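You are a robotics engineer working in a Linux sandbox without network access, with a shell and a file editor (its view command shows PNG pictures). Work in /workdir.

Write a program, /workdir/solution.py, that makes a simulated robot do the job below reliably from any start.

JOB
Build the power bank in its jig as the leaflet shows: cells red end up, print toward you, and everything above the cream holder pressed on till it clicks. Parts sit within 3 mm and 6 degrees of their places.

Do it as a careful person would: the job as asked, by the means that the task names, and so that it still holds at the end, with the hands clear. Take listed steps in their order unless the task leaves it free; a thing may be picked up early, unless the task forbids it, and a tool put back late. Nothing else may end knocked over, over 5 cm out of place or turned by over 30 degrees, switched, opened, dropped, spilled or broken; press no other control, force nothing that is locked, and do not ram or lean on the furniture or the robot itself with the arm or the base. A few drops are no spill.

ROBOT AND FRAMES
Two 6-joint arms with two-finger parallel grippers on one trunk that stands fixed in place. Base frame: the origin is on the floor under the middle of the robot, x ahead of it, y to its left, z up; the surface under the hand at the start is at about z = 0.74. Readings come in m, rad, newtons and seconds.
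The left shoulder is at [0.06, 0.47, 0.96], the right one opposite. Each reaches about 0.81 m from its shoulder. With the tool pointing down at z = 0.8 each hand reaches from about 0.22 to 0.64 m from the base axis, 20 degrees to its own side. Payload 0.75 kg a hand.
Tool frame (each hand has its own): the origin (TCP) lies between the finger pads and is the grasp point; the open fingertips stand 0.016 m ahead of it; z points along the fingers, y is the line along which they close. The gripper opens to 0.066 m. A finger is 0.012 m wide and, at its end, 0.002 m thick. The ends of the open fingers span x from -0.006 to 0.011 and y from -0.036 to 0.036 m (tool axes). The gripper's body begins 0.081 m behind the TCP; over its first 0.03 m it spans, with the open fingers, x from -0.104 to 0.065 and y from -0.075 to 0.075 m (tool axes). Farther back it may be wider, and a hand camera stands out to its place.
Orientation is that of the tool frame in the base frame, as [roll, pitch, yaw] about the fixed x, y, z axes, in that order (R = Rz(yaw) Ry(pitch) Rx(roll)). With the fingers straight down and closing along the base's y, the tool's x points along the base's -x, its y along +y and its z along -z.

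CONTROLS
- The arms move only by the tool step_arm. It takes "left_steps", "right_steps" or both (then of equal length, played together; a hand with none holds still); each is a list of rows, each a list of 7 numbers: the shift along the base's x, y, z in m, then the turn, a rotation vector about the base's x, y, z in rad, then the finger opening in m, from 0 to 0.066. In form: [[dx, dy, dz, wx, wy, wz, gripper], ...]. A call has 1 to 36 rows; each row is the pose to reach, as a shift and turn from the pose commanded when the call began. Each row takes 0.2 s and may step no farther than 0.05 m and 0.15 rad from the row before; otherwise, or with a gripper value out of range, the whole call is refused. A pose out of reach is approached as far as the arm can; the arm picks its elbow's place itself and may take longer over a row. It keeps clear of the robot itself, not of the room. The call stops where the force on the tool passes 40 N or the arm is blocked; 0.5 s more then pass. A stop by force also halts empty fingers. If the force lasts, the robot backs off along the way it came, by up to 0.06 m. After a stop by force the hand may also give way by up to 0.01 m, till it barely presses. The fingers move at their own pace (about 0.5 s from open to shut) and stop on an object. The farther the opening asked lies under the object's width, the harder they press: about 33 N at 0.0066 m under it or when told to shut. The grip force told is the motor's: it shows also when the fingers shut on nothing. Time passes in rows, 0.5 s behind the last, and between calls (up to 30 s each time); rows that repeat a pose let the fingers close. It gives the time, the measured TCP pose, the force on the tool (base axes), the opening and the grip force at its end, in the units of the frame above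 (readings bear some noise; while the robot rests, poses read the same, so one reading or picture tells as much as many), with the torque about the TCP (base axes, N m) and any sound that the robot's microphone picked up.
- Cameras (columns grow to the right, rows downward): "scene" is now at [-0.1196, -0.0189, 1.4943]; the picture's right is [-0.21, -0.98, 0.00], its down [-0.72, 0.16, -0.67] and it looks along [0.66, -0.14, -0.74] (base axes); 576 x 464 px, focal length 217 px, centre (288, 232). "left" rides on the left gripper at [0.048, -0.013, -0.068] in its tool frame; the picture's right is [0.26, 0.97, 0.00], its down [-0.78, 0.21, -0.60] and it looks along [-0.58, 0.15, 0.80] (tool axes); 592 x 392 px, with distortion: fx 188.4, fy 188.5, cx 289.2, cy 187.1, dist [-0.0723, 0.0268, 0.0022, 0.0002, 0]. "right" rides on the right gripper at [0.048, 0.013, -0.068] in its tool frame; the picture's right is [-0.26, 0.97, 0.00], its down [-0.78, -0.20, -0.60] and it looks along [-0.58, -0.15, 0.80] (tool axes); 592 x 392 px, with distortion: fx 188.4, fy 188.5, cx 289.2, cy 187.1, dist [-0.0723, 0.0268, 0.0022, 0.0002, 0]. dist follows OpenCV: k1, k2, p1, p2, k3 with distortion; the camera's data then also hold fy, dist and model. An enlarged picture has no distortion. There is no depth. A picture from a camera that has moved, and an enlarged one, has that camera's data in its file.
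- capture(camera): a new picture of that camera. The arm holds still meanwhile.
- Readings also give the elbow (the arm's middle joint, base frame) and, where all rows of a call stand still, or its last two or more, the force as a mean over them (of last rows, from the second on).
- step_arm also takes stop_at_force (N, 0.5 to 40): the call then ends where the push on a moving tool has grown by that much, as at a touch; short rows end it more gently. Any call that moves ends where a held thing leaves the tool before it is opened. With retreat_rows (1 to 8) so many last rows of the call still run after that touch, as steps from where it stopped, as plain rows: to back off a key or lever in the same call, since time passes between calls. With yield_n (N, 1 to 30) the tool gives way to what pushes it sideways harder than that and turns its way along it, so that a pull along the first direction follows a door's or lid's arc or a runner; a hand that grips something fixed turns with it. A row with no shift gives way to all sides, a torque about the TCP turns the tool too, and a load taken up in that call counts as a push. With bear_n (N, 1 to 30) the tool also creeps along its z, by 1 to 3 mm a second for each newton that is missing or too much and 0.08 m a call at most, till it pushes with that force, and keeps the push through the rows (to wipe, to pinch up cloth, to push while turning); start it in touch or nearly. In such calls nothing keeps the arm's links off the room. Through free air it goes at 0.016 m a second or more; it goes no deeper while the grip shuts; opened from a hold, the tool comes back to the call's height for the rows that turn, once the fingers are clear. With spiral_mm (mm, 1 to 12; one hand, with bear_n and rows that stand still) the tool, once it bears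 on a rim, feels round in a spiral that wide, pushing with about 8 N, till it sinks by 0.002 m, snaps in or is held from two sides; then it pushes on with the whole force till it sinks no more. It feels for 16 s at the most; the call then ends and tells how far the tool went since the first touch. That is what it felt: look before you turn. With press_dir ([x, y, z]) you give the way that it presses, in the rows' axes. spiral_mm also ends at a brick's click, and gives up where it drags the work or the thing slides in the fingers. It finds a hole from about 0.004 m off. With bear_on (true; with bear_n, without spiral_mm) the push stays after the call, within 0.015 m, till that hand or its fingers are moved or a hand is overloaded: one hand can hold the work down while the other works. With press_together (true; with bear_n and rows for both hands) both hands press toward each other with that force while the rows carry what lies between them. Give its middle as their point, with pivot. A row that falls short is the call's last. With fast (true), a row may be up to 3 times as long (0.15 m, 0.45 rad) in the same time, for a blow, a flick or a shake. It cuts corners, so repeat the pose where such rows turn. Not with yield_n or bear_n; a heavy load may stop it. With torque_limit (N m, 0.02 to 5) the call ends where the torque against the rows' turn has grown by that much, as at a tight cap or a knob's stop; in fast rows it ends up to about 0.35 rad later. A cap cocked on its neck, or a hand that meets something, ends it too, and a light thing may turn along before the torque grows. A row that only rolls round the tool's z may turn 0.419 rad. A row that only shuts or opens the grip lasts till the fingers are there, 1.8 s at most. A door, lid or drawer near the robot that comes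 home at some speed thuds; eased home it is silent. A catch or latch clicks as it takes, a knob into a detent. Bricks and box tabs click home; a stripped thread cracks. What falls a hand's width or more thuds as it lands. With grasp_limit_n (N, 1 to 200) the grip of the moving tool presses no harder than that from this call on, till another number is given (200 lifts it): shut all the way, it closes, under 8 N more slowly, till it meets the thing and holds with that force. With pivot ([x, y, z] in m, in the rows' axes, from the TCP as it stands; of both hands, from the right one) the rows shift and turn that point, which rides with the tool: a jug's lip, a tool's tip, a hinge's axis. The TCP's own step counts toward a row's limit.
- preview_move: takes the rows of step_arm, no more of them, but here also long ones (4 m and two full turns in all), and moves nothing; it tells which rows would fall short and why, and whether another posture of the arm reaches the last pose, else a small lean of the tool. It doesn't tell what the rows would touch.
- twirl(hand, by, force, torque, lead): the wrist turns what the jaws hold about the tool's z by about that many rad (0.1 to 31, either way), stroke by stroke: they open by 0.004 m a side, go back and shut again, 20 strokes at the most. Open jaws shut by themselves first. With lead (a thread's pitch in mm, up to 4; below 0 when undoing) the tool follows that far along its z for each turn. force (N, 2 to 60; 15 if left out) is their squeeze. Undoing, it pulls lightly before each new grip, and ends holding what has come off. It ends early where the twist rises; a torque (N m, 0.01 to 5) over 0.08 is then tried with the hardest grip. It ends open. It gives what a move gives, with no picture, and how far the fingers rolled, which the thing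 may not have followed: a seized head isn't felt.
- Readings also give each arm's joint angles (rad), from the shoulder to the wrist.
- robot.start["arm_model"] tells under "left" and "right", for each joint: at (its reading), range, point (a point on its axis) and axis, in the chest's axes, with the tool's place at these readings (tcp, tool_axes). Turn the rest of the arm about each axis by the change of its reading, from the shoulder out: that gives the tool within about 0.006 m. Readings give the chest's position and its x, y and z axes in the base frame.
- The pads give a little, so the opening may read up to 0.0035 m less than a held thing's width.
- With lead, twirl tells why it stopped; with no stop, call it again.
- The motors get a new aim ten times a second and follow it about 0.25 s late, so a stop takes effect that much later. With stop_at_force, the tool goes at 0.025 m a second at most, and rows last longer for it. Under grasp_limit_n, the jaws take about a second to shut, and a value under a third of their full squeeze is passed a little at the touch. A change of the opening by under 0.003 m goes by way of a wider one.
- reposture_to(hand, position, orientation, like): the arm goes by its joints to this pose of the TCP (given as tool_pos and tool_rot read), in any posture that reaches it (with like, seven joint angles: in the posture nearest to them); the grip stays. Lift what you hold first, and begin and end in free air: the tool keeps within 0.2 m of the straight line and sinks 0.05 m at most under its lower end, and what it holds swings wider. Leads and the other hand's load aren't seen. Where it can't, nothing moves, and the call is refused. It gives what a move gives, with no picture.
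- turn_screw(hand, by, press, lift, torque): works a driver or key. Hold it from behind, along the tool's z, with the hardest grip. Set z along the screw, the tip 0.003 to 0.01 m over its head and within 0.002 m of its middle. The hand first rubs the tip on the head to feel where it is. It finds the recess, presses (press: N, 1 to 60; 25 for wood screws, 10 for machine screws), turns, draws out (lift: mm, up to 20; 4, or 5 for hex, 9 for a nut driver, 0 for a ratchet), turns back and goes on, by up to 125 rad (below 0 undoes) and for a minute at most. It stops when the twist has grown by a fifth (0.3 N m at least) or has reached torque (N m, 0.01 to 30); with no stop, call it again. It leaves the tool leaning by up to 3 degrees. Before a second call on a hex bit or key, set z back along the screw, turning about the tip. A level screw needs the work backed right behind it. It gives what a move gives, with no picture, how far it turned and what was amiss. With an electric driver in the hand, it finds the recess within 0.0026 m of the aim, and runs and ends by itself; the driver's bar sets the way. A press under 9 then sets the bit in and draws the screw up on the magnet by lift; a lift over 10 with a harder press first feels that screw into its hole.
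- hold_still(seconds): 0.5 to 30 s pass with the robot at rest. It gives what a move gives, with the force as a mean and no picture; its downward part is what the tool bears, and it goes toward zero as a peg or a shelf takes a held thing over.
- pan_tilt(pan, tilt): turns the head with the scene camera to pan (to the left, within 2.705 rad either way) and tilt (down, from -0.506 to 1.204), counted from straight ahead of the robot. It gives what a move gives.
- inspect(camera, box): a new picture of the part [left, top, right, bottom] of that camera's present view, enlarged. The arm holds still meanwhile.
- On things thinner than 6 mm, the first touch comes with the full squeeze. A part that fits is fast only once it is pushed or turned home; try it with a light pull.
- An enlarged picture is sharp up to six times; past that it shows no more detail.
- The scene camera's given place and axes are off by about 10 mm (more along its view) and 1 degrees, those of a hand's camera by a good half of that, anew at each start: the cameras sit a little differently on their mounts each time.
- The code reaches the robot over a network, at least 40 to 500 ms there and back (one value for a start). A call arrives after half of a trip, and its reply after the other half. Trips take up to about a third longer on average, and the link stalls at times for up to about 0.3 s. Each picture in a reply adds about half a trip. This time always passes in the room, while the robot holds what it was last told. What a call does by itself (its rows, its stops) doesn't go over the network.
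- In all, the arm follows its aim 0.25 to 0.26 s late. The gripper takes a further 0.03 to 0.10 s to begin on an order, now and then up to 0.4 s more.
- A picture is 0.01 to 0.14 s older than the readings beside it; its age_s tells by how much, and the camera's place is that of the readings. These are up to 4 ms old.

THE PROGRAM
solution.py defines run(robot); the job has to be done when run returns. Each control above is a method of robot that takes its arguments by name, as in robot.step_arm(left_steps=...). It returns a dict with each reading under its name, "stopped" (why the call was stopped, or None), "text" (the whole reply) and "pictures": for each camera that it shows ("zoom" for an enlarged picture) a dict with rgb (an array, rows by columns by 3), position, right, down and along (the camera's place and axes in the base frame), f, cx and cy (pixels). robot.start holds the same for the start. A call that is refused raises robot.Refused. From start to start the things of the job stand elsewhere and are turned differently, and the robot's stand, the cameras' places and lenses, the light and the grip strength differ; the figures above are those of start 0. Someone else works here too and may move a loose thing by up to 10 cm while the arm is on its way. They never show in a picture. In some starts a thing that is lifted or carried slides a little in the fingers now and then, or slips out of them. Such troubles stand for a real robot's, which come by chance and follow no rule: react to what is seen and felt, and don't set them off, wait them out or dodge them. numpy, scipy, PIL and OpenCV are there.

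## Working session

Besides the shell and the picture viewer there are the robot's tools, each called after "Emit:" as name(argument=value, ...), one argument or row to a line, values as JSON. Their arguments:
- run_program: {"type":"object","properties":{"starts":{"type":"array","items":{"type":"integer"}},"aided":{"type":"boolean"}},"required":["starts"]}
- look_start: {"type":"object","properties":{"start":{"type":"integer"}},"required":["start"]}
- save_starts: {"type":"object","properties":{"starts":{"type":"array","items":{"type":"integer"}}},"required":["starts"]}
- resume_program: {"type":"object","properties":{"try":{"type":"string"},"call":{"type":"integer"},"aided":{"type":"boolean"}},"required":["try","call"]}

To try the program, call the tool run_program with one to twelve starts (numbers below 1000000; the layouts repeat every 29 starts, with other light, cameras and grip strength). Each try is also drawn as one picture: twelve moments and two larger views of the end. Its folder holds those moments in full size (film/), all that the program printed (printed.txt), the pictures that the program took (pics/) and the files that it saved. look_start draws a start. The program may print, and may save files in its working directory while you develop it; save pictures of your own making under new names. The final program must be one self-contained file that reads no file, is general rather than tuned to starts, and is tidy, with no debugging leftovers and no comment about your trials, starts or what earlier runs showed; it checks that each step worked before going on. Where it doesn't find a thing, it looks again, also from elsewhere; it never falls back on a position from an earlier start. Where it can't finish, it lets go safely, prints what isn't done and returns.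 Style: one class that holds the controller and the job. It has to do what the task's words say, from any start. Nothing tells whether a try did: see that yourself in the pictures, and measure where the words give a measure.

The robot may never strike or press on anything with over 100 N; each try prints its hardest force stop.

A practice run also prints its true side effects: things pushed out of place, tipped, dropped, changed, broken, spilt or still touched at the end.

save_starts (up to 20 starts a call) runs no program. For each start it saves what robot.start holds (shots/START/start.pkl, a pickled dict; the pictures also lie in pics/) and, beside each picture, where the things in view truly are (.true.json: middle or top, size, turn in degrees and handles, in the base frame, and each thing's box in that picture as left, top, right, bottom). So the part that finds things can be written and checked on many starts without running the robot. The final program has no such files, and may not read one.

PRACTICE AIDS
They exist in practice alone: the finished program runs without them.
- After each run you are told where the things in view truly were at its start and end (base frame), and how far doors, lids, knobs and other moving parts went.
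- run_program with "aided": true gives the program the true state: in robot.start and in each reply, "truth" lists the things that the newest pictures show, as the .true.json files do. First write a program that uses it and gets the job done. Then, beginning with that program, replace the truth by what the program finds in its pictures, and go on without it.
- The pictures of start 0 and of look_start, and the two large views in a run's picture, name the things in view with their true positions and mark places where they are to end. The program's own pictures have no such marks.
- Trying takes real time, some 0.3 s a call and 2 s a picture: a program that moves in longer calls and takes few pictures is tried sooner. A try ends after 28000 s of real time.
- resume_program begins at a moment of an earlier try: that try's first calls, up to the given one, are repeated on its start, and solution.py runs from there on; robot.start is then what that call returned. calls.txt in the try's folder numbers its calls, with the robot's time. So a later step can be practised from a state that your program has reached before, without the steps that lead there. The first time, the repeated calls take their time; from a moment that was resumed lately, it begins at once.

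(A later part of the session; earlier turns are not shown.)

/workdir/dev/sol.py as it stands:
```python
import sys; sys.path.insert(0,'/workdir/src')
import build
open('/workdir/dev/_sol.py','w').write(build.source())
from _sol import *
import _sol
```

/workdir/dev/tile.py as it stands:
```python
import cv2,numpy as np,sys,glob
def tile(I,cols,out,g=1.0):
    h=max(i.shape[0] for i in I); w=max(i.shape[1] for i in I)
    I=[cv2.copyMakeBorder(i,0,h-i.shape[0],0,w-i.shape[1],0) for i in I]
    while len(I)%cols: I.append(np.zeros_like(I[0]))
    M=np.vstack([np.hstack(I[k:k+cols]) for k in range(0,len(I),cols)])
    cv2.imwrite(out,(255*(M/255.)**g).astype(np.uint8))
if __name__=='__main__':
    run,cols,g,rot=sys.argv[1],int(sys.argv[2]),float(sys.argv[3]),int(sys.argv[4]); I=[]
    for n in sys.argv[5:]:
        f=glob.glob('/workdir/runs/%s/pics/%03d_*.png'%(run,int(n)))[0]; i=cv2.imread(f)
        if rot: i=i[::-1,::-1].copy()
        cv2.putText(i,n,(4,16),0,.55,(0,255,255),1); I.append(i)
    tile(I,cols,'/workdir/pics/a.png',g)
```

```bash
cd /workdir/src; cat h_handle.py
```

```text
    # ------------------------------------------------------------ handling parts

    def come_to(self, arm, *tools):
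        """Travels to the first of some tool poses, in the posture that serves best for all of them."""
        joints = self.postures(arm, tools[0])
        costs = self.reach_costs(arm, *tools) + 0.1 * np.nan_to_num(np.abs(joints - arm.joints).sum(1))
        if not np.isfinite(costs.min()):
            raise Snag("out of the %s arm's reach" % arm.name)
        self.travel(arm, joints[costs.argmin()])

    def come_over(self, arm, *tools):
        """Like come_to, but the last stretch between other things leads straight down."""
        raised = shifted(tools[0], np.outer(np.arange(0, 0.07, 0.005), Z))
        joints = self.postures(arm, raised)[:, self.reach_costs(arm, *tools).argmin()]
        gaps = np.where(leeway(joints) > 0.1, self.arm_gaps(arm, np.nan_to_num(joints), self.obstacles()), -1)
        best = np.minimum(gaps, 0.011).argmax()
        self.come_to(arm, raised[best], *tools)
        if best:
            self.glide(arm, tools[0], 6 * MM)

    def relax(self, arm):
        """Takes the strain off the joints' friction, so that the arm does not creep."""
        arm.ways = np.zeros(6)
        self.play(arm, [arm.joints + self.lead(arm, arm.joints, arm.ways)])

    def find_in_hand(self, arm):
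        """Measures how the held thing sits between the fingers."""
        thing, tool = arm.held, self.tool(arm)
        cover = about(turned(spread([1.5 * MM, 0.4 * MM, 1.5 * MM], [0.05, 0.06, 0.03]), tool[:3, :3]), thing.pose, carry(tool, PAD))
        pic = self.look_at(arm, thing)
        found = locate(thing.part.shape, thing.pose, pic, cover)
        self.trace("in hand", found, thing.pose, tool)
        if found.match > 0.4:
            self.put(thing, found.pose)
            self.face(thing, pic)
        return found

    def grasp(self, arm, thing, grasp, width, opening, doubt):
        """Comes up to a thing, takes aim by the hand's camera and closes the fingers on it."""
        body, back = thing.part.shape, pose(at=-RUN_IN * Z)
        self.grip(arm, opening)
        self.come_to(arm, thing.pose @ grasp @ back, thing.pose @ grasp, shifted(thing.pose @ grasp, LIFT * Z))
        anchor, cover = thing.pose, about(doubt, thing.pose, carry(thing.pose, thing.part.middle))
        found = locate(body, anchor, self.look_at(arm, thing), cover, 3000)
        self.trace("far", found, anchor)
        if found.match < 0.5:
            raise Snag("the %s is not where it was" % thing.part.name)
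        self.put(thing, found.pose)
        near = pose(at=-0.016 * Z)
        self.glide(arm, thing.pose @ grasp @ near)
        found = locate(body, thing.pose, self.look_at(arm, thing), found.cover + spread(0.3 * MM, 0.005))
        self.trace("near", found, thing.pose)
        self.put(thing, found.pose)
        self.settle(arm, thing.pose @ grasp @ near, 1.8 * MM, tries=2)
        self.glide(arm, thing.pose @ grasp, 4 * MM)
        self.settle(arm, thing.pose @ grasp, 1.4 * MM)
        self.trace("at", None, thing.pose @ grasp, self.tool(arm))
        self.grip(arm, 0)
        print("   opening %.1f for %.1f" % (arm.opening / MM, width / MM))
        if not width - max(4.5 * MM, 0.1 * width) < arm.opening < width + 2.5 * MM:
            self.let_go(arm, opening)
            raise Snag("the fingers missed the %s" % thing.part.name)
        tool = self.tool(arm)
        centred = shifted(thing.pose, tool[:3, 1] * (tool[:3, 1] @ (tool[:3, 3] - (thing.pose @ grasp)[:3, 3])))
        arm.held, arm.grasp, arm.grip_width = thing, inverse(centred) @ tool, width

    def let_go(self, arm, opening, away=RUN_IN):
        """Opens the fingers and draws them back."""
        self.grip(arm, opening)
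        arm.held = None
        self.glide(arm, self.tool(arm) @ pose(at=-away * Z))

    def pick_up(self, thing, pick):
        self.grasp(pick.arm, thing, pick.grasp, pick.width, pick.opening, spread(2.5 * MM, 0.04))
        self.glide(pick.arm, shifted(self.tool(pick.arm), LIFT * Z))
        self.find_in_hand(pick.arm)

    def set_down(self, arm, goal):
        thing, tool = arm.held, goal @ arm.grasp
        self.come_to(arm, shifted(tool, 0.025 * Z), tool)
        self.glide(arm, shifted(tool, 5 * MM * Z))
        self.settle(arm, shifted(tool, 5 * MM * Z), 2.5 * MM, tries=2)
        self.glide(arm, shifted(tool, -3 * MM * Z), 2 * MM, learn=False)
        self.trace("down", None, goal, thing.pose)
        at = shifted(goal, (thing.pose[:3, 3] - goal[:3, 3]) * [1, 1, 0])
        self.let_go(arm, arm.grip_width + 2 * SPARES[2])
        thing.pose = at

    def rest(self, arm):
        """Sets the held thing down in any way that is safe."""
        part, solids = arm.held.part, self.obstacles()
        goals = (self.resting_places(part, self.free_spot(part, solids))[:, None] @ part.turns).reshape(-1, 4, 4)
        costs = self.pick_costs(arm, shifted(goals @ arm.grasp, MM * Z), np.full(len(goals), arm.grip_width), np.tile(SPARES[:, None], len(goals)), solids)[0]
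        self.set_down(arm, goals[costs.argmin()])

    def meeting(self, giver, grasp):
        """A pose of the held thing, low over the table, at which both hands can hold it."""
        thing, taker = giver.held, self.other(giver)
        solids = self.obstacles()
        poses = pose(Rotation.random(4000, rng=self.random).as_matrix())
        poses = shifted(poses, self.free_spot(thing.part, solids) + self.random.uniform([-0.02, -0.03, 0.05], [0.02, 0.03, 0.16], (4000, 3)) - carry(poses, thing.part.middle))
        costs = 12 * carry(poses, thing.part.middle)[:, 2]
        for arm, g in ((giver, giver.grasp), (taker, grasp)):
            tools = poses @ g
            joints = np.nan_to_num(self.postures(arm, tools))
            costs += (self.reach_costs(arm, tools, tools @ pose(at=-RUN_IN * Z)) + 0.08 * np.abs(joints - arm.joints).sum(-1)).min(-1)
            costs += 2 * np.maximum(tools[:, 2, 2], 0) + np.maximum(tools[:, 0, 2] * arm.signs[0], -0.3)
        best = poses[cheapest(costs, 150)]
        gaps = np.min([hand_gaps(best @ g @ pose(at=-by * Z), WIDEST, solids) for g in (giver.grasp, grasp) for by in (0, RUN_IN)]
                      + [distances(carry(best, thing.part.points), solids).min(1)], 0)
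        if not (gaps > 0.015).any():
            raise Snag("the hands find no place to meet")
        return best[np.argmax(gaps > 0.015)]

    def hand_over(self, giver, grasp, width):
        thing, taker = giver.held, self.other(giver)
        tool = self.meeting(giver, grasp) @ giver.grasp
        self.come_to(giver, tool, tool @ pose(at=-RUN_IN * Z))
        self.relax(giver)
        self.find_in_hand(giver)
        self.grasp(taker, thing, grasp, width, min(width + 2 * SPARES[1], WIDEST), spread(2.5 * MM, 0.03))
        giver.held = None
        self.let_go(giver, giver.grip_width + 2 * SPARES[1], 0.06)
        self.find_in_hand(taker)
        self.park(giver)

    def fetch(self, thing, seat):
        """Gets a thing into a hand in such a way that it can be seated; tells the hand and the pose to aim for."""
        chart = self.chart(thing, seat)
        print("  chart", chart.values.min(1).round(1))
        for _ in range(8):
            arm = next((arm for arm in self.arms if arm.held), None)
            if arm is None:
                pick = self.best_pick(thing, chart)
                print("  pick", pick.arm.name, round(pick.cost, 1), carry(pick.grasp, PAD) * 1e3, pick.width)
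                if not np.isfinite(pick.cost):
                    raise Snag("there is no way to take the %s" % thing.part.name)
                self.park(self.other(pick.arm))
                self.pick_up(thing, pick)
                continue
            move = self.best_move(arm, chart)
            print("  move", arm.name, move.action, round(move.cost, 1))
            if not np.isfinite(move.cost):
                raise Snag("there is no way on with the %s" % thing.part.name)
            if move.action == "seat":
                return arm, move.goal
            if move.action == "rest":
                self.set_down(arm, move.goal)
            else:
                self.hand_over(arm, move.grasp, move.width)
        raise Snag("the %s does not get into a fit grasp" % thing.part.name)

    # ------------------------------------------------------------ seating parts

    def stack(self, but=None):
        return joined((BASE, EYE), *[(thing.part.shape, thing.pose) for thing in self.things if thing.seated and thing is not but])

    def watch(self, arm, target):
        """Sets a free hand's camera to look at a place on the jig from the side."""
        solids = self.obstacles(arm=arm)
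        joints = np.vstack([self.vantages(arm, target, distance, (55 * DEG, 75 * DEG)) for distance in (0.17, 0.21, 0.26)])
        eyes = (self.tool(arm, joints) @ arm.eye)[:, :3, 3]
        upright = (self.tool(arm, joints) @ arm.eye)[:, 2, 1]
        costs = 20 * np.linalg.norm(eyes - target, axis=1) + 0.15 * np.abs(joints - arm.joints).sum(1) + upright + 2 * unit(eyes - target)[:, 0] * -arm.signs[0]
        joints = joints[np.argsort(costs)[:80]]
        free = self.arm_gaps(arm, joints, solids) > 0.014
        if free.any():
            self.travel(arm, joints[free.argmax()])
            self.relax(arm)

    def register(self, arm, thing, seat):
        """A picture of a thing at its seat, by which the arm's frame is also set right against the stack."""
        frame = np.vstack([carry(seat, thing.part.points), seat[:3, 3] + 0.035 * np.array([X, -X, Y, -Y])])
        pic = self.look_at(arm, thing, frame)
        hiders, pic.blockers = pic.blockers, placed(*pic.hands, (thing.part.shape, thing.pose)).planes
        cover = about(spread(1.2 * MM, 0.005), EYE, seat[:3, 3])
        found = locate(self.stack(thing), EYE, pic, cover)
        self.trace("stack " + arm.name, found, EYE, None, seat[:3, 3])
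        if found.match > 0.4:
            arm.base, pic.pose, cover = inverse(found.pose) @ arm.base, inverse(found.pose) @ pic.pose, found.cover
            if arm.held:
                thing.pose = inverse(found.pose) @ thing.pose
        pic.blockers, pic.cover = hiders, cover + about(spread(0.1 * MM, 0.001), EYE, seat[:3, 3])
        return pic

    def measure(self, arms, thing, seat, cover):
        """Measures a thing against the stack with the hands' cameras; tells how well the best picture matches."""
        best = 0
        for arm in arms:
            pic = self.register(arm, thing, seat)
            found = locate(thing.part.shape, thing.pose, pic, cover)
            self.trace("  thing", found, thing.pose)
            best = max(best, found.match)
            if found.match > 0.45:
                self.put(thing, found.pose)
                cover = found.cover
        return best

    def insert(self, arm, goal, seat):
        """Leads the held thing into its seat: it lands short of it, far corner first, and slides outward till it drops in."""
        thing, part = arm.held, arm.held.part
        outward = unit((seat[:3, 3] - arm.base[:3, 3]) * [1, 1, 0])
        axes = np.array([outward, np.cross(Z, outward)])

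        def tool_at(height, aside=(0, 0), sloping=1.0):
            return nudged(goal, np.r_[aside @ axes + height * Z, sloping * self.slope(arm, part)]) @ arm.grasp

        def foot():
            step = thing.pose[:3, 3] - goal[:3, 3]
            return axes @ step, step[2]

        self.come_over(arm, tool_at(part.entry + HOVER), tool_at(part.release / 2, sloping=0))
        spots = np.mgrid[-4:4.1:0.5, -3:3.1:0.25].reshape(2, -1).T * MM
        chances = 1 / (1 + np.square(spots / MM).sum(1)) ** 2
        for attempt in range(12):
            if attempt in (0, 1, 3, 6, 9):
                arms = [arm] + [self.other(arm)] * (attempt > 1)
                if attempt == 3:
                    self.watch(arms[1], seat[:3, 3] + (part.entry + 0.01) * Z)
                self.measure(arms, thing, seat, about(spread(0.8 * MM, 0.015), thing.pose, carry(self.tool(arm), PAD)))
            aside = spots[chances.argmax()]
            ready = tool_at(part.entry + 5 * MM, aside - [SHORT, 0])
            self.glide(arm, ready, 4 * MM)
            miss = self.settle(arm, ready, [0.8 * MM, 0.8 * MM, 3 * MM], inverse(arm.grasp)[:3, 3], 3)
            before = foot()
            strokes = [(5, -1, 1), (2.5, -1, 1), (0, -1, 1), (-2, -1, 1), (-3.5, -0.8, 1), (-5, -0.6, 1), (-6, -0.3, 0.9), (-7, 0, 0.6), (-8, 0, 0.3)]
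            tools = [tool_at(part.entry + down * MM, [aside[0] + along * SHORT, before[0][1]], sloping) for down, along, sloping in strokes[1:]]
            reply = self.follow(arm, self.posture_near(arm, np.array(tools), arm.joints), learn=False)
            at, height = foot()
            print("   peck", attempt, (aside * 1e3).round(1), round(miss, 1), (np.r_[before] * 1e3).round(1), (np.r_[at, height] * 1e3).round(1), (offset(goal, thing.pose)[3:] * 1e3).round(), reply[arm.name + "_force"], reply.get("sound", ""))
            if height < part.entry - 2.5 * MM:
                break
            swept = np.linspace(before[0], at, 7)[:, None]
            chances *= 1 - 0.7 * np.exp(-np.square((spots - swept) / (0.8 * MM)).sum(2).min(0))
            self.glide(arm, tool_at(part.entry + 9 * MM, at), 5 * MM, learn=False)
        else:
            raise Snag("the %s does not enter its seat" % part.name)
        heights = np.linspace(-1.5 * MM, part.release, 12)
        clear = hand_gaps(np.array([tool_at(max(h, 0), sloping=0) for h in heights]), arm.grip_width + 2 * SPARES[0], self.obstacles()) > 0.5 * MM
        reply = self.glide(arm, tool_at(heights[np.argmax(clear) if clear.any() else -1], at, 0), 2 * MM, learn=False)
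        print("   sunk", (np.r_[foot()] * 1e3).round(1), (offset(goal, thing.pose)[3:] * 1e3).round(), reply[arm.name + "_force"], reply.get("sound", ""))
        if clear[0] and part not in (CELL, HOLDER):
            self.push(arm, inverse(arm.grasp)[:3, 3], (6, 12, 18, 24))
        self.let_go(arm, arm.grip_width + 2 * SPARES[0], 0.03)

    def push(self, arm, point, forces):
        """Bears down, with a point of the tool, on what it touches."""
        touching, before = arm.aim, carry(self.tool(arm), point)
        give = jacobian(arm.joints, point)[:3].T @ (-Z) / STIFFNESS
        last, clicks = 0, self.clicks
        for f in forces:
            reply = self.play(arm, [touching + give * g for g in (*np.linspace(last, f, 4)[1:], f)])
            last = f
            print("    F", f, ((carry(self.tool(arm), point) - before) * 1e3).round(1), reply[arm.name + "_force"])
            if reply["stopped"] or self.clicks > clicks:
                break
        self.play(arm, np.linspace(arm.aim, touching, 4)[1:])

    def inspect_seat(self, arms, thing, seat):
        """How far a thing that was let go lies off its seat."""
        like = seat @ thing.part.turns
        seat = like[np.linalg.norm(offset(like, thing.pose)[:, 3:], axis=1).argmin()]
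        thing.pose = shifted(seat, np.clip(thing.pose[2, 3] - seat[2, 3], 0, 0.004) / 2 * Z)
        self.measure(arms, thing, seat, spread([0.7 * MM, 0.7 * MM, 3 * MM], 0.03))
        print("   seated", (offset(seat, thing.pose) * 1e3).round(1))

    def press(self, arm, point, force):
        """Presses down on a point with the shut fingertips."""
        tilt, way, roll = np.mgrid[25:66:8, -40:41:10, 0:360:90].reshape(3, -1) * DEG
        way += np.arctan2(*(point - arm.base[:3, 3])[1::-1])
        rot = turn(np.outer(way, Z)) @ turn(np.outer(np.pi - tilt, Y)) @ turn(np.outer(roll, Z))
        tips = TIP_EDGES[(rot[:, 2] @ TIP_EDGES.T).argmin(1)]
        tools = pose(rot, point - (rot @ tips[..., None])[..., 0])
        costs = self.reach_costs(arm, shifted(tools, 0.015 * Z), shifted(tools, -4 * MM * Z)).min(-1) + 2 * tilt + 0.3 * (1 - np.cos(roll))
        costs += gap_cost(hand_gaps(shifted(tools, 4 * MM * Z), 0, self.obstacles()))
        tool, tip = tools[costs.argmin()], tips[costs.argmin()]
        self.grip(arm, 0)
        self.come_to(arm, shifted(tool, 0.015 * Z), tool)
        self.glide(arm, shifted(tool, 5 * MM * Z), 4 * MM)
        self.settle(arm, shifted(tool, 5 * MM * Z), [MM, MM, 2.5 * MM], tip)
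        self.glide(arm, shifted(tool, -4 * MM * Z), 3 * MM, learn=False)
        print("   press tilt %.0f roll %.0f touch" % (tilt[costs.argmin()] / DEG, roll[costs.argmin()] / DEG), ((carry(self.tool(arm), tip) - point) * 1e3).round(1))
        self.push(arm, tip, force)
        self.glide(arm, shifted(self.tool(arm), 0.02 * Z), learn=False)

    def trace(self, tag, found, before, frame=None, at=None):
        after = frame if found is None else found.pose
        step = offset(before, after)
        if at is not None:
            step[:3] = carry(after, at) - at
        if found is None:
            step[:3] = carry(after, PAD) - carry(before, PAD)
        elif frame is not None:
            step = (step.reshape(2, 3) @ frame[:3, :3]).ravel()
        print("   %d %s" % (self.robot.n, tag), "" if found is None else "%.2f/%d" % (found.match, found.seen), (step[:3] * 1e3).round(1), (step[3:] * 1e3).round(),
              "" if found is None else "sd %s %s" % ((np.sqrt(np.diag(found.cover))[:3] * 1e3).round(1), (np.sqrt(np.diag(found.cover))[3:] * 1e3).round()))
```

```bash
cd /workdir/src; cat i_survey.py j_job.py; cat ../dev/x9.py ../dev/rec.py ../dev/go.sh; cat ../dev/hand0.py | head -30
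```

```text
    # ------------------------------------------------------------ finding the parts

    def balance(self, pic):
        """Learns a camera's colour cast from the mat in a picture."""
        points = np.insert(np.mgrid[-0.39:0.39:0.01, -0.2:0.1:0.01].reshape(2, -1).T, 2, 0, axis=1)
        pixels = project(pic, points)[0]
        seen = in_view(pic, pixels)
        seen[seen] = ~hidden(points[seen], pic.pose[:3, 3], np.vstack([pic.blockers, placed((FIXTURES, EYE)).planes]))
        if seen.any():
            self.mat_colours[pic.name] = np.vstack([self.mat_colours.get(pic.name, np.zeros((0, 3))), lookup(pic.smooth, pixels[seen])])

    def explain(self, pic, but=None):
        """Tells a picture what is known to be in it, but for one thing."""
        known = self.lying(but) + [(BASE, EYE)]
        pic.gain = np.float32(MAT_COLOUR / np.median(self.mat_colours.get(pic.name, [MAT_COLOUR]), axis=0))
        pic.blockers = np.vstack([placed(*pic.hands, *known).planes, placed((FIXTURES, EYE)).planes])
        pic.cover = about(spread(1.5 * MM, 0.003), EYE, -0.1 * Y)
        pic.expected[:] = 0
        expect(pic, MAT, EYE)
        pic.expected |= np.uint16(2) * (cv2.erode(pic.expected, np.ones((13, 13))) == 0)
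        for body, m in known + [(FIXTURES, EYE)]:
            expect(pic, body, m)
        for body, m in pic.hands + [(WALLS, EYE), (PLATFORM, self.room)]:
            expect(pic, body, m, True)
        return pic

    def overview(self):
        """Pictures of the whole table from the scene camera."""
        for arm in self.arms:
            self.park(arm)
        return [self.look(None, box_corners((self.midline + x, -0.13, 0.01), (0.2, 0.27, 0.02))) for x in (-0.34, 0, 0.34)]

    def peer(self, points, facing=Z, but=None):
        """A near picture of some points, if may be from the side that they face, by a hand that stays high over the table."""
        middle, options = points.mean(0), []
        hiders, solids = placed(*self.lying(but), (BASE, EYE)).planes, self.obstacles()
        nearest = max(0.19, 1.1 * np.ptp(points, axis=0).max())
        for arm in self.arms:
            joints = np.vstack([self.vantages(arm, middle, nearest + more, (0, 65 * DEG), 700) for more in (0, 0.04, 0.09, 0.16)])
            tools = self.tool(arm, joints)
            eyes = (tools @ arm.eye)[:, :3, 3]
            costs = 12 * np.linalg.norm(eyes - middle, axis=1) - 5 * unit(eyes - middle) @ facing + 0.2 * np.abs(joints - arm.joints).sum(1)
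            best = cheapest(np.where(carry(tools, SKIN[::4, :3])[..., 2].min(1) > 0.105, costs, np.inf), 60)
            best = best[self.arm_gaps(arm, joints[best], solids) > 0.015] if len(best) else best
            options += [(costs[i] + 4 * hidden(points, eyes[i], hiders).mean(), arm, joints[i]) for i in best]
        if not options:
            raise Snag("no camera gets near enough")
        _, arm, joints = min(options, key=lambda option: option[0])
        self.park(self.other(arm))
        self.travel(arm, joints)
        return self.look(arm, points)

    def loose(self, part=None):
        return [thing for thing in self.things if not thing.seated and part in (None, thing.part)]

    def missing(self):
        return [part for part in PARTS if sum(thing.part is part for thing in self.things) < len(part.seats)]

    def forget(self, thing):
        self.things = [each for each in self.things if each is not thing]

    def recognise(self, pics, more, least):
        """Looks in some pictures for the missing parts, with more pictures to bear them out.

        It adds those that score high enough to the things, and tells the doubtful places with their parts' size."""
        grids, doubts = [], []
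        for pic in pics + more:
            self.explain(pic)
        for pic in pics:
            pixels = np.moveaxis(np.mgrid[1:pic.size[1] - 1:2, 1:pic.size[0] - 1:2][::-1], 0, -1).astype(float)
            spots = ray_to_level(pic, pixels, 0.01)
            near = (np.abs(spots[..., 0]) < 0.7) & (spots[..., 1] > -0.45) & (spots[..., 1] < 0.15)
            grids.append(Record(pic=pic, pixels=pixels, spots=spots, near=near, like=likeness(pic.smooth[1:-1:2, 1:-1:2] * pic.gain)))
        for colour in ("slate", "cream", "teal", "red", "green", "black", "orange", "white"):
            tried = []
            while len(tried) < 4 and (kinds := [part for part in self.missing() if part.colour == colour]):
                size, seeds = min(part.size.max() for part in kinds), []
                for grid in grids:
                    sharp = grid.pic.f / np.median(project(grid.pic, grid.spots[::20, ::20])[1])
                    shown = np.maximum(evidence(grid.pic, grid.pixels, grid.like)[..., COLOURS.index(colour)], 0) * grid.near
                    blur = cv2.GaussianBlur(shown, (0, 0), 0.1 * size * sharp, borderType=cv2.BORDER_CONSTANT)
                    for spot in tried:
                        blur[np.linalg.norm(grid.spots - spot, axis=2) < 0.5 * size] = 0
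                    at = np.unravel_index(blur.argmax(), blur.shape)
                    seeds.append((blur[at], grid.pic, grid.pixels[at], grid.spots[at]))
                strength, first, pixel, spot = max(seeds, key=lambda seed: seed[0])
                if strength < 0.06:
                    break
                views = [first] + [pic for pic in pics + more if pic is not first and in_view(pic, project(pic, spot)[0], -20)][:2]
                found = max((identify(part, views, pixel) for part in kinds), key=lambda each: each.score)
                print("    ", first.name, colour, "%.2f" % strength, (spot * 1e3).round(), "%.2f" % found.score, found.part.name if found.score else "")
                if found.score < least:
                    tried.append(spot)
                    doubts += [(found.score, carry(found.pose, found.part.middle), size)] if found.score > 0.3 else []
                    continue
                self.things.append(found)
                for pic in pics + more:
                    expect(pic, found.part.shape, found.pose)
                    pic.blockers = np.vstack([pic.blockers, placed((found.part.shape, found.pose)).planes])
        return [doubt[1:] for doubt in sorted(doubts, key=lambda doubt: -doubt[0])]

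    def check_things(self, pics):
        """Forgets the loose things that the pictures no longer show where they were."""
        for thing in self.loose():
            middle = carry(thing.pose, thing.part.middle)
            views = [self.explain(pic, thing) for pic in pics if in_view(pic, project(pic, middle)[0], 10)][:1]
            check = judge(thing.part, thing.pose, views, spread(MM, 0.02))
            if check.seen > 0.4 and check.score < 0.6:
                print("   gone", thing.part.name, "%.2f" % check.score)
                self.forget(thing)

    def survey(self, part):
        """Brings the knowledge of the loose things up to date, and searches hard for a part that is needed now."""
        pics = self.overview()
        self.check_things(pics)
        if self.missing() and (len(self.things) < self.most_found or not self.loose(part)):
            for spot, size in self.recognise(pics, [], 1.25):
                if self.missing() and all(np.linalg.norm(carry(thing.pose, thing.part.middle) - spot) > 0.5 * size for thing in self.loose()):
                    self.recognise([self.peer(box_corners(spot, [0.8 * size + 0.02] * 2 + [0.01]))], pics, 0.85)
            for x, y in ((x, y) for x in (0.1, 0.3, 0.48, -0.1, -0.3, -0.48) for y in (-0.03, -0.24)):
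                if self.missing():
                    self.recognise([self.peer(box_corners((self.midline + x, y, 0), (0.12, 0.12, 0.01)))], pics, 1.0)
            self.most_found = len(self.things)
        return pics

    def examine(self, thing, scene):
        """Makes sure from near by how a thing lies."""
        part, middle = thing.part, carry(thing.pose, thing.part.middle)
        pic = self.peer(box_corners(middle, part.size.max() / 2 + np.array([0.02, 0.02, 0])), unit(Z + 0.5 * unit(middle * [1, 1, 0] + 0.6 * Y) * -1), thing)
        views = [self.explain(each, thing) for each in [pic] + scene if in_view(each, project(each, middle)[0], 10)][:2]
        found = max(judge(part, thing.pose, views, spread(3 * MM, 0.06)), identify(part, views, project(pic, middle)[0]), key=lambda each: each.score)
        print("   examined", part.name, "%.2f" % found.score, (offset(thing.pose, found.pose) * 1e3).round(1), "tilt %.0f" % (np.arccos(found.pose[2, 2]) / DEG))
        if found.score < 0.75:
            self.forget(thing)
            raise Snag("the %s is not where it was" % part.name)
        thing.pose, thing.cover, thing.faced = found.pose, found.cover, False
        self.face(thing, pic)
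        if part is SHELL:
            for m in sorted((thing.pose, thing.pose @ HALF_TURN), key=lambda m: m[:3, 1] @ unit(middle - self.arms[int(middle[0] < self.midline)].base[:3, 3]), reverse=True):
                if not thing.faced:
                    self.face(thing, self.explain(self.peer(carry(m, box_corners((0, -0.038, 0.05), (0.04, 0, 0.025))), -m[:3, 1], thing), thing))

    def face(self, thing, pic):
        """Tells the front of the shell or the display from its back, if the picture shows which is which."""
        right = faces_right(thing.part, thing.pose, pic) if thing.part in (SHELL, DISPLAY) and not thing.faced else None
        if right is not None:
            thing.faced = True
            self.put(thing, thing.pose if right else thing.pose @ HALF_TURN)
    # ------------------------------------------------------------ the job

    def secure(self, arm, thing, seat, clicks):
        """Presses a thing that lies in its seat till it clicks."""
        part = thing.part
        self.inspect_seat((arm,), thing, seat)
        thing.seated = True
        for point in part.presses * 2:
            if self.clicks > clicks:
                break
            self.press(arm, carry(thing.pose, np.array(point) * MM), (6, 12, 18, 24, 30))
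            self.inspect_seat((arm,), thing, seat)

    def mount(self, part, seat):
        """Finds a part, brings it to its seat and makes it fast there."""
        scene = self.survey(part)
        things = self.loose(part)
        if not things:
            raise Snag("no %s is to be seen" % part.name)
        if len(things) > 1:
            chart = self.chart(things[0], seat)
            things.sort(key=lambda thing: self.best_pick(thing, chart).cost + 2 * thing.mishaps)
        thing = things[0]
        self.examine(thing, scene)
        arm, goal = self.fetch(thing, seat)
        thing.mishaps += 1
        clicks = self.clicks
        self.insert(arm, goal, seat)
        self.secure(arm, thing, seat, clicks)

    def free_hands(self):
        """Sets down what a hand still holds."""
        for arm in self.arms:
            if arm.held:
                self.glide(arm, shifted(self.tool(arm), 0.02 * Z))
                self.rest(arm)

    def steps(self):
        """The parts and their seats in the leaflet's order, those far from the nearer arm first."""
        shoulder = min((arm.home[:3, 3] for arm in self.arms), key=np.linalg.norm)
        return [(part, seat) for part in PARTS for seat in sorted(part.seats, key=lambda seat: -np.linalg.norm(seat[:3, 3] - shoulder))]

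    def step(self, part, seat):
        for _ in range(4):
            try:
                self.mount(part, seat)
                return True
            except Snag as snag:
                print("Snag: %s." % snag)
                self.free_hands()
            finally:
                for arm in self.arms:
                    arm.base = arm.home
        return False
def exp(job):
    job.prepare()
    for part, seat in job.steps():
        if part.name in SKIP: continue
        print('==', part.name, (seat[:3, 3] * 1e3).round(), 'call', job.robot.n, 'real %.0f' % (time.time() - job.robot.t0))
        if not job.step(part, seat): break
        if part.name == LAST: break
    for arm in job.arms: job.park(arm)
    job.look(None, box_corners((0, 0, .05), (.08, .05, .06)))
    print('\n' * 40)
def run(robot): develop(robot, exp)
# ---- development recorder (never part of the final file)
import pickle, time, traceback, os, copy
np.set_printoptions(linewidth=220, suppress=True, precision=3)
KIND = {p.name: p for p in PARTS}
class Recorder:
    def __init__(s, robot):
        s.r = robot; s.start = robot.start; s.Refused = robot.Refused; s.log = []; s.n = 0; s.npic = 0; s.job = None; s.t0 = time.time(); s.views = []
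    def __getattr__(s, name):
        def f(**kw):
            try: r = getattr(s.r, name)(**kw)
            except s.Refused as e:
                s.log.append(dict(call=name, kw=kw, n=s.n, refused=str(e))); print('REFUSED', name, str(e)[:40 if name == 'reposture_to' else 200]); raise
            s.n += 1
            e = {k: v for k, v in r.items() if k != 'pictures'}; e.update(call=name, kw=kw, n=s.n); s.log.append(e); s.last = r
            for k in r:
                if 'sound' in k or 'heard' in k: print('  SOUND', s.n, k, r[k])
            if r.get('stopped'): print('  STOPPED', s.n, r['stopped'])
            return r
        return f
def save_view(job, pic, arm):
    n = job.robot.n
    cv2.imwrite('v%04d.png' % n, pic.rgb[..., ::-1])
    job.robot.views.append(dict(n=n, f=pic.f, centre=pic.centre, pose=pic.pose.copy(), blockers=pic.blockers, arm=arm.name if arm else None,
        tools={a.name: job.tool(a) for a in job.arms}, openings={a.name: a.opening for a in job.arms}))
    pic.n = n
def checkpoint(job, name=None):
    state = {k: v for k, v in job.__dict__.items() if k != 'robot'}
    for t in job.things: t.part = t.part.name
    pickle.dump(state, open('state_%04d.pkl' % job.robot.n, 'wb'))
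    for t in job.things: t.part = KIND[t.part]
    if name != 'quiet': print('checkpoint', job.robot.n, name or '', 'real %.0f s' % (time.time() - job.robot.t0))
def restore(job, path):
    job.__dict__.update(pickle.load(open(path, 'rb'))); job.robot.n = int(path[-8:-4])
    for t in job.things: t.part = KIND[t.part]
    job.note(job.robot.start)
class Dev(PowerBankBuilder):
    def look(self, arm, points=None):
        pic = super().look(arm, points); save_view(self, pic, arm); checkpoint(self, 'quiet'); return pic
def develop(robot, f, cls=None):
    R = Recorder(robot); job = (cls or Dev)(R)
    try: f(job)
    except Exception as e: print('EXC', repr(e)[:300], ' <- '.join('%s:%d' % (fr.name, fr.lineno) for fr in traceback.extract_tb(e.__traceback__)[::-1][:8]))
    finally: pickle.dump((R.log, R.views), open('log.pkl', 'wb')); print('calls', R.n, 'pics', len(R.views), 'real %.0f s' % (time.time() - R.t0), 'cpu %.0f' % time.process_time())
def tl(az, tilt, roll=0):
    """tool rotation: z tilted from straight down toward azimuth az (station frame); roll 0 = camera on the inner side"""
    return turn(Z * az * DEG) @ turn(Y * (180 - tilt) * DEG) @ turn(Z * roll * DEG)
def at_pad(rot, p): return pose(rot, np.array(p) * MM - rot @ PAD)
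def goto(job, arm, T):
    S = job.postures(arm, T); S = S[leeway(S) > 0.02]
    if not len(S): raise Snag('no ik %s' % T[:3, 3])
    job.swing(arm, S[np.abs(S - arm.joints).sum(1).argmin()])
def miss(job, arm, T): return ((carry(job.tool(arm), PAD) - carry(T, PAD)) * 1e3).round(2), (offset(T, job.tool(arm))[3:] * 1e3).round(0)
#!/bin/bash
# go.sh exp.py 'python lines'
cd /workdir/src; echo "$2" > /tmp/params.py; python3 build.py ../dev/rec.py ../dev/hand0.py ../dev/$1 /tmp/params.py; cd ..; python3 -c "import solution"; date
def new_thing(part, m): return Record(part=part, pose=m, mishaps=0, seated=False)
def rough0(job):
    def at(part, x, y, z, yaw, rest=UPRIGHT):
        m = pose(turn(Z * np.pi / 2), (-0.065, -0.6225, -0.748)) @ pose(turn(Z * yaw * DEG), (x, y, z)) @ rest
        return new_thing(part, m @ pose(at=-part.middle))
    T = [at(CELL, *c, 0) for c in ((.448,.295,.7805),(.448,.243,.7805),(.448,.191,.7805),(.374,.163,.7725),(.546,.315,.7805),(.513,.243,.7805),(.513,.191,.7805),(.513,.139,.7805))]
    T += [at(HOLDER,.653,.305,.762,123), at(RAIL,.599,.088,.7605,-146), at(RAIL,.41,.046,.754,97,ON_FRONT), at(BOARD,.5,.022,.7605,-90), at(DISPLAY,.501,-.138,.756,88),
          at(SHELL,.594,-.244,.792,44), at(LID,.376,-.318,.755,83), at(BUTTON,.453,-.2,.755,0), at(PLUG,.575,-.335,.758,0), at(PLUG,.535,.07,.758,0), at(PLUG,.33,-.17,.7445,0,ON_FRONT)]
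    return T
```

```bash
cd /workdir; ls; ls pics dev runs | head -150; cat dev/lk.py dev/vw.py dev/sv.py dev/ed.py
```

```text
dev
mos.py
pics
runs
shots
solution.py
src
start0
t1.py
dev:
_sol.py
an.py
an2.py
an3.py
base_ps.pkl
cal.pkl
col1.py
colours1.pkl
d1.py
d2.py
d3.py
e1.py
e2.py
e3.py
ed.py
ev.py
f1.py
f2.py
geo.py
go.sh
hand0.py
kin.py
lk.py
m1.py
m2.py
m3.py
m4.py
m5.py
m6.py
m7.py
m8.py
met.py
old
p1.py
p2.py
per1.py
pm.py
q.py
rec.py
sh1.py
sol.py
station.py
station_P.pkl
sv.py
t2.py
t3.py
t4.py
t5.py
t6.py
tile.py
util.py
vw.py
x1.py
x2.py
x3.py
x4.py
x5.py
x6.py
x7.py
x8.py
x9.py

pics:
a.png
b.png
m1.png
m2.png
m3.png
m4.png
m5.png
m6.png
m7.png
m8.png
m9.png
s0.png
s1.png
s2.png
s3.png
s4.png
s5.png
s6.png
s7.png
s8.png
s9.png

runs:
002_start1
003_start0
004_start1
004_start2
004_start3
004_start4
004_start5
004_start6
004_start7
004_start8
004_start9
006_start0
007_start0
008_start0
008_start2
008_start7
009_start0
010_start0
011_start0
012_start0
013_start0
014_start0
015_start0
016_start0
017_start0
018_start0
019_start0
020_start0
021_start0
022_start0
023_start0
024_start0
025_start0
025_start1
025_start2
025_start3
025_start4
025_start5
025_start6
025_start7
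025_start8
025_start9
026_start0
026_start1
026_start3
026_start6
026_start8
027_start0
027_start1
027_start3
027_start4
027_start7
"""lk.py run cols scale n n n : views with the believed things drawn in"""
from vw import *
import os
run,cols,sc=sys.argv[1],int(sys.argv[2]),float(sys.argv[3]); L,V=load(run); ims=[]; ns=sorted(V)
for a in sys.argv[4:]:
    plain=a.endswith('p'); n=int(a.rstrip('p')); n=min(ns,key=lambda k:abs(k-n)); p=view(V[n]); nxt=[k for k in ns if k>n]
    job=job_from('%s/state_%04d.pkl'%(run,n))
    im=draw(p,*([] if plain else [(t.part.shape,t.pose) for t in job.things]),gamma=.75,scale=sc); cv2.putText(im,'%d %s'%(n,V[n]['arm']),(4,16),0,.55,(0,255,255),1); ims.append(im)
tile(ims,cols,'/workdir/pics/a.png')
from sol import *
import pickle
from tile import tile
np.set_printoptions(linewidth=220,suppress=True,precision=2)
KIND={p.name:p for p in PARTS}
def load(run):
    L,V=pickle.load(open('/workdir/runs/%s/log.pkl'%run,'rb')); return L,{v['n']:dict(v,run=run) for v in V}
def view(v):
    rgb=cv2.imread('/workdir/runs/%s/v%04d.png'%(v['run'],v['n']))[...,::-1]; m=v['pose']
    p=picture(dict(rgb=rgb,f=v['f'],cx=v['centre'][0],cy=v['centre'][1],right=m[:3,0],down=m[:3,1],along=m[:3,2],position=m[:3,3])); p.blockers=v['blockers']; return p
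def draw(pic,*bodies,gamma=1.0,scale=1):
    im=(255*(pic.rgb[...,::-1]/255.)**gamma).astype(np.uint8); im=cv2.resize(im,None,fx=scale,fy=scale,interpolation=cv2.INTER_CUBIC)
    cols=[(0,255,255),(255,0,255),(0,255,0),(255,255,0),(0,128,255)]
    for k,(b,m) in enumerate(bodies):
        o=outline(b,m,pic)
        for p,n in zip(o.pixels,o.normals):
            t=np.array([n[1],-n[0]])*1.5; p=(p+.5)*scale-.5
            cv2.line(im,tuple(((p-t)*16).astype(int)),tuple(((p+t)*16).astype(int)),cols[k%5],1,cv2.LINE_AA,4)
    return im
def job_from(path):
    job=PowerBankBuilder.__new__(PowerBankBuilder); job.__dict__.update(pickle.load(open('/workdir/runs/'+path,'rb')))
    for t in job.things: t.part=KIND[t.part]
    return job
from vw import *
NAMES={'teal battery cell':'cell','cream cell holder':'holder','red contact rail':'rail','green charge board':'board','white charge display':'display','grey case shell':'shell','black case lid':'lid','orange button cap':'button','white dust plug':'plug'}
def truths(run,upto=10**9):
    """true things in the base frame, as first told"""
    L,V=load(run); T=[]
    for e in L:
        for t in e.get('truth',[]) if e['n']<=upto else []:
            if t['name'] in NAMES and not any(o['name']==t['name'] and np.linalg.norm(np.subtract(o['centre'],t['centre']))<.004 for o in T): T.append(dict(t,n=e['n']))
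    return T
def to_station(run):
    y=0.035 if run.endswith('start9') else -0.065
    return pose(turn(Z*np.pi/2),(y,-0.6225,-0.748))
import os
os.chdir('/workdir/src')
def sub(f,a,b,n=1):
    s=open(f).read(); assert s.count(a)>=1,(f,a); open(f,'w').write(s.replace(a,b) if n==0 else s.replace(a,b,n))
def between(f,a,b,new):
    s=open(f).read(); i=s.index(a); j=s.index(b,i+1) if b else len(s); open(f,'w').write(s[:i]+new+s[j:])
```

View /workdir/start0/pics/000_scene.png

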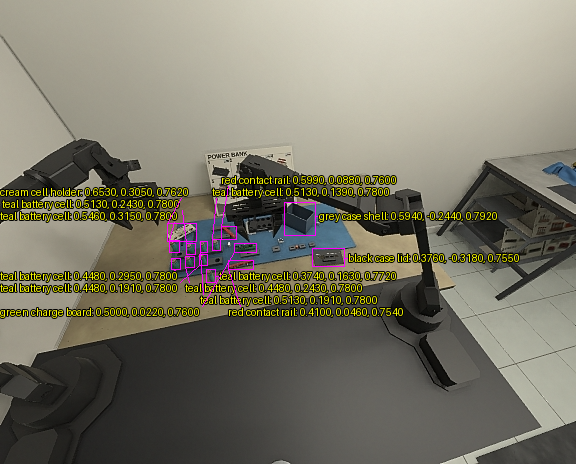

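```bash
cd /workdir; ls runs/002_start1 runs/002_start1/pics runs/003_start0 runs/003_start0/pics | head -80; ls runs/027_start1 | head -20
```

```text
runs/002_start1:
pics

runs/002_start1/pics:
000_right.png
000_scene.png

runs/003_start0:
calls.txt
film.png
printed.txt
solution.py
calls.txt
film
film.png
log.pkl
pics
printed.txt
solution.py
state_0003.pkl
state_0004.pkl
state_0006.pkl
state_0008.pkl
state_0010.pkl
state_0012.pkl
state_0014.pkl
state_0016.pkl
state_0018.pkl
state_0020.pkl
state_0022.pkl
state_0024.pkl
state_0027.pklls: cannot access 'runs/003_start0/pics': No such file or directory
```

```bash
cd /workdir; for d in 004_start1 006_start0 007_start0 008_start0; do echo $d; ls runs/$d runs/$d/pics 2>/dev/null | tr '\n' ' ' | cut -c1-700; echo; done; cat runs/004_start1/calls.txt | head -20
```

```text
004_start1
runs/004_start1: calls.txt film.png printed.txt solution.py 

006_start0
runs/006_start0: calls.txt film.png log.pkl printed.txt solution.py 

007_start0
runs/007_start0: calls.txt film.png log.pkl printed.txt solution.py 

008_start0
runs/008_start0: calls.txt film.png log.pkl printed.txt solution.py 

1 3.5 s step_arm
2 4.7 s pan_tilt
3 5.0 s capture
4 5.4 s inspect
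5 5.8 s inspect
6 6.2 s inspect
7 6.6 s inspect
8 7.0 s inspect
9 7.4 s inspect
10 7.8 s inspect
```

```bash
cd /workdir; python3 -c "
from PIL import Image
import glob
for f in sorted(glob.glob('pics/*.png')): print(f, Image.open(f).size)
"; ls runs/004_start*/ | head -50; find . -name '*leaf*' | head
```

```text
pics/a.png (1776, 786)
pics/b.png (1776, 1179)
pics/m1.png (1728, 630)
pics/m2.png (1728, 630)
pics/m3.png (1728, 630)
pics/m4.png (1728, 630)
pics/m5.png (1728, 630)
pics/m6.png (1728, 630)
pics/m7.png (1728, 630)
pics/m8.png (1728, 630)
pics/m9.png (1728, 630)
pics/s0.png (1728, 464)
pics/s1.png (1728, 464)
pics/s2.png (1728, 464)
pics/s3.png (1728, 464)
pics/s4.png (1728, 464)
pics/s5.png (1728, 464)
pics/s6.png (1728, 464)
pics/s7.png (1728, 464)
pics/s8.png (1728, 464)
pics/s9.png (1728, 464)
runs/004_start1/:
calls.txt
film.png
printed.txt
solution.py

runs/004_start2/:
calls.txt
film.png
printed.txt
solution.py

runs/004_start3/:
calls.txt
film.png
printed.txt
solution.py

runs/004_start4/:
calls.txt
film.png
printed.txt
solution.py

runs/004_start5/:
calls.txt
film.png
printed.txt
solution.py

runs/004_start6/:
calls.txt
film.png
printed.txt
solution.py

runs/004_start7/:
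calls.txt
film.png
printed.txt
solution.py

runs/004_start8/:
calls.txt
film.png
printed.txt
solution.py

runs/004_start9/:
calls.txt
```

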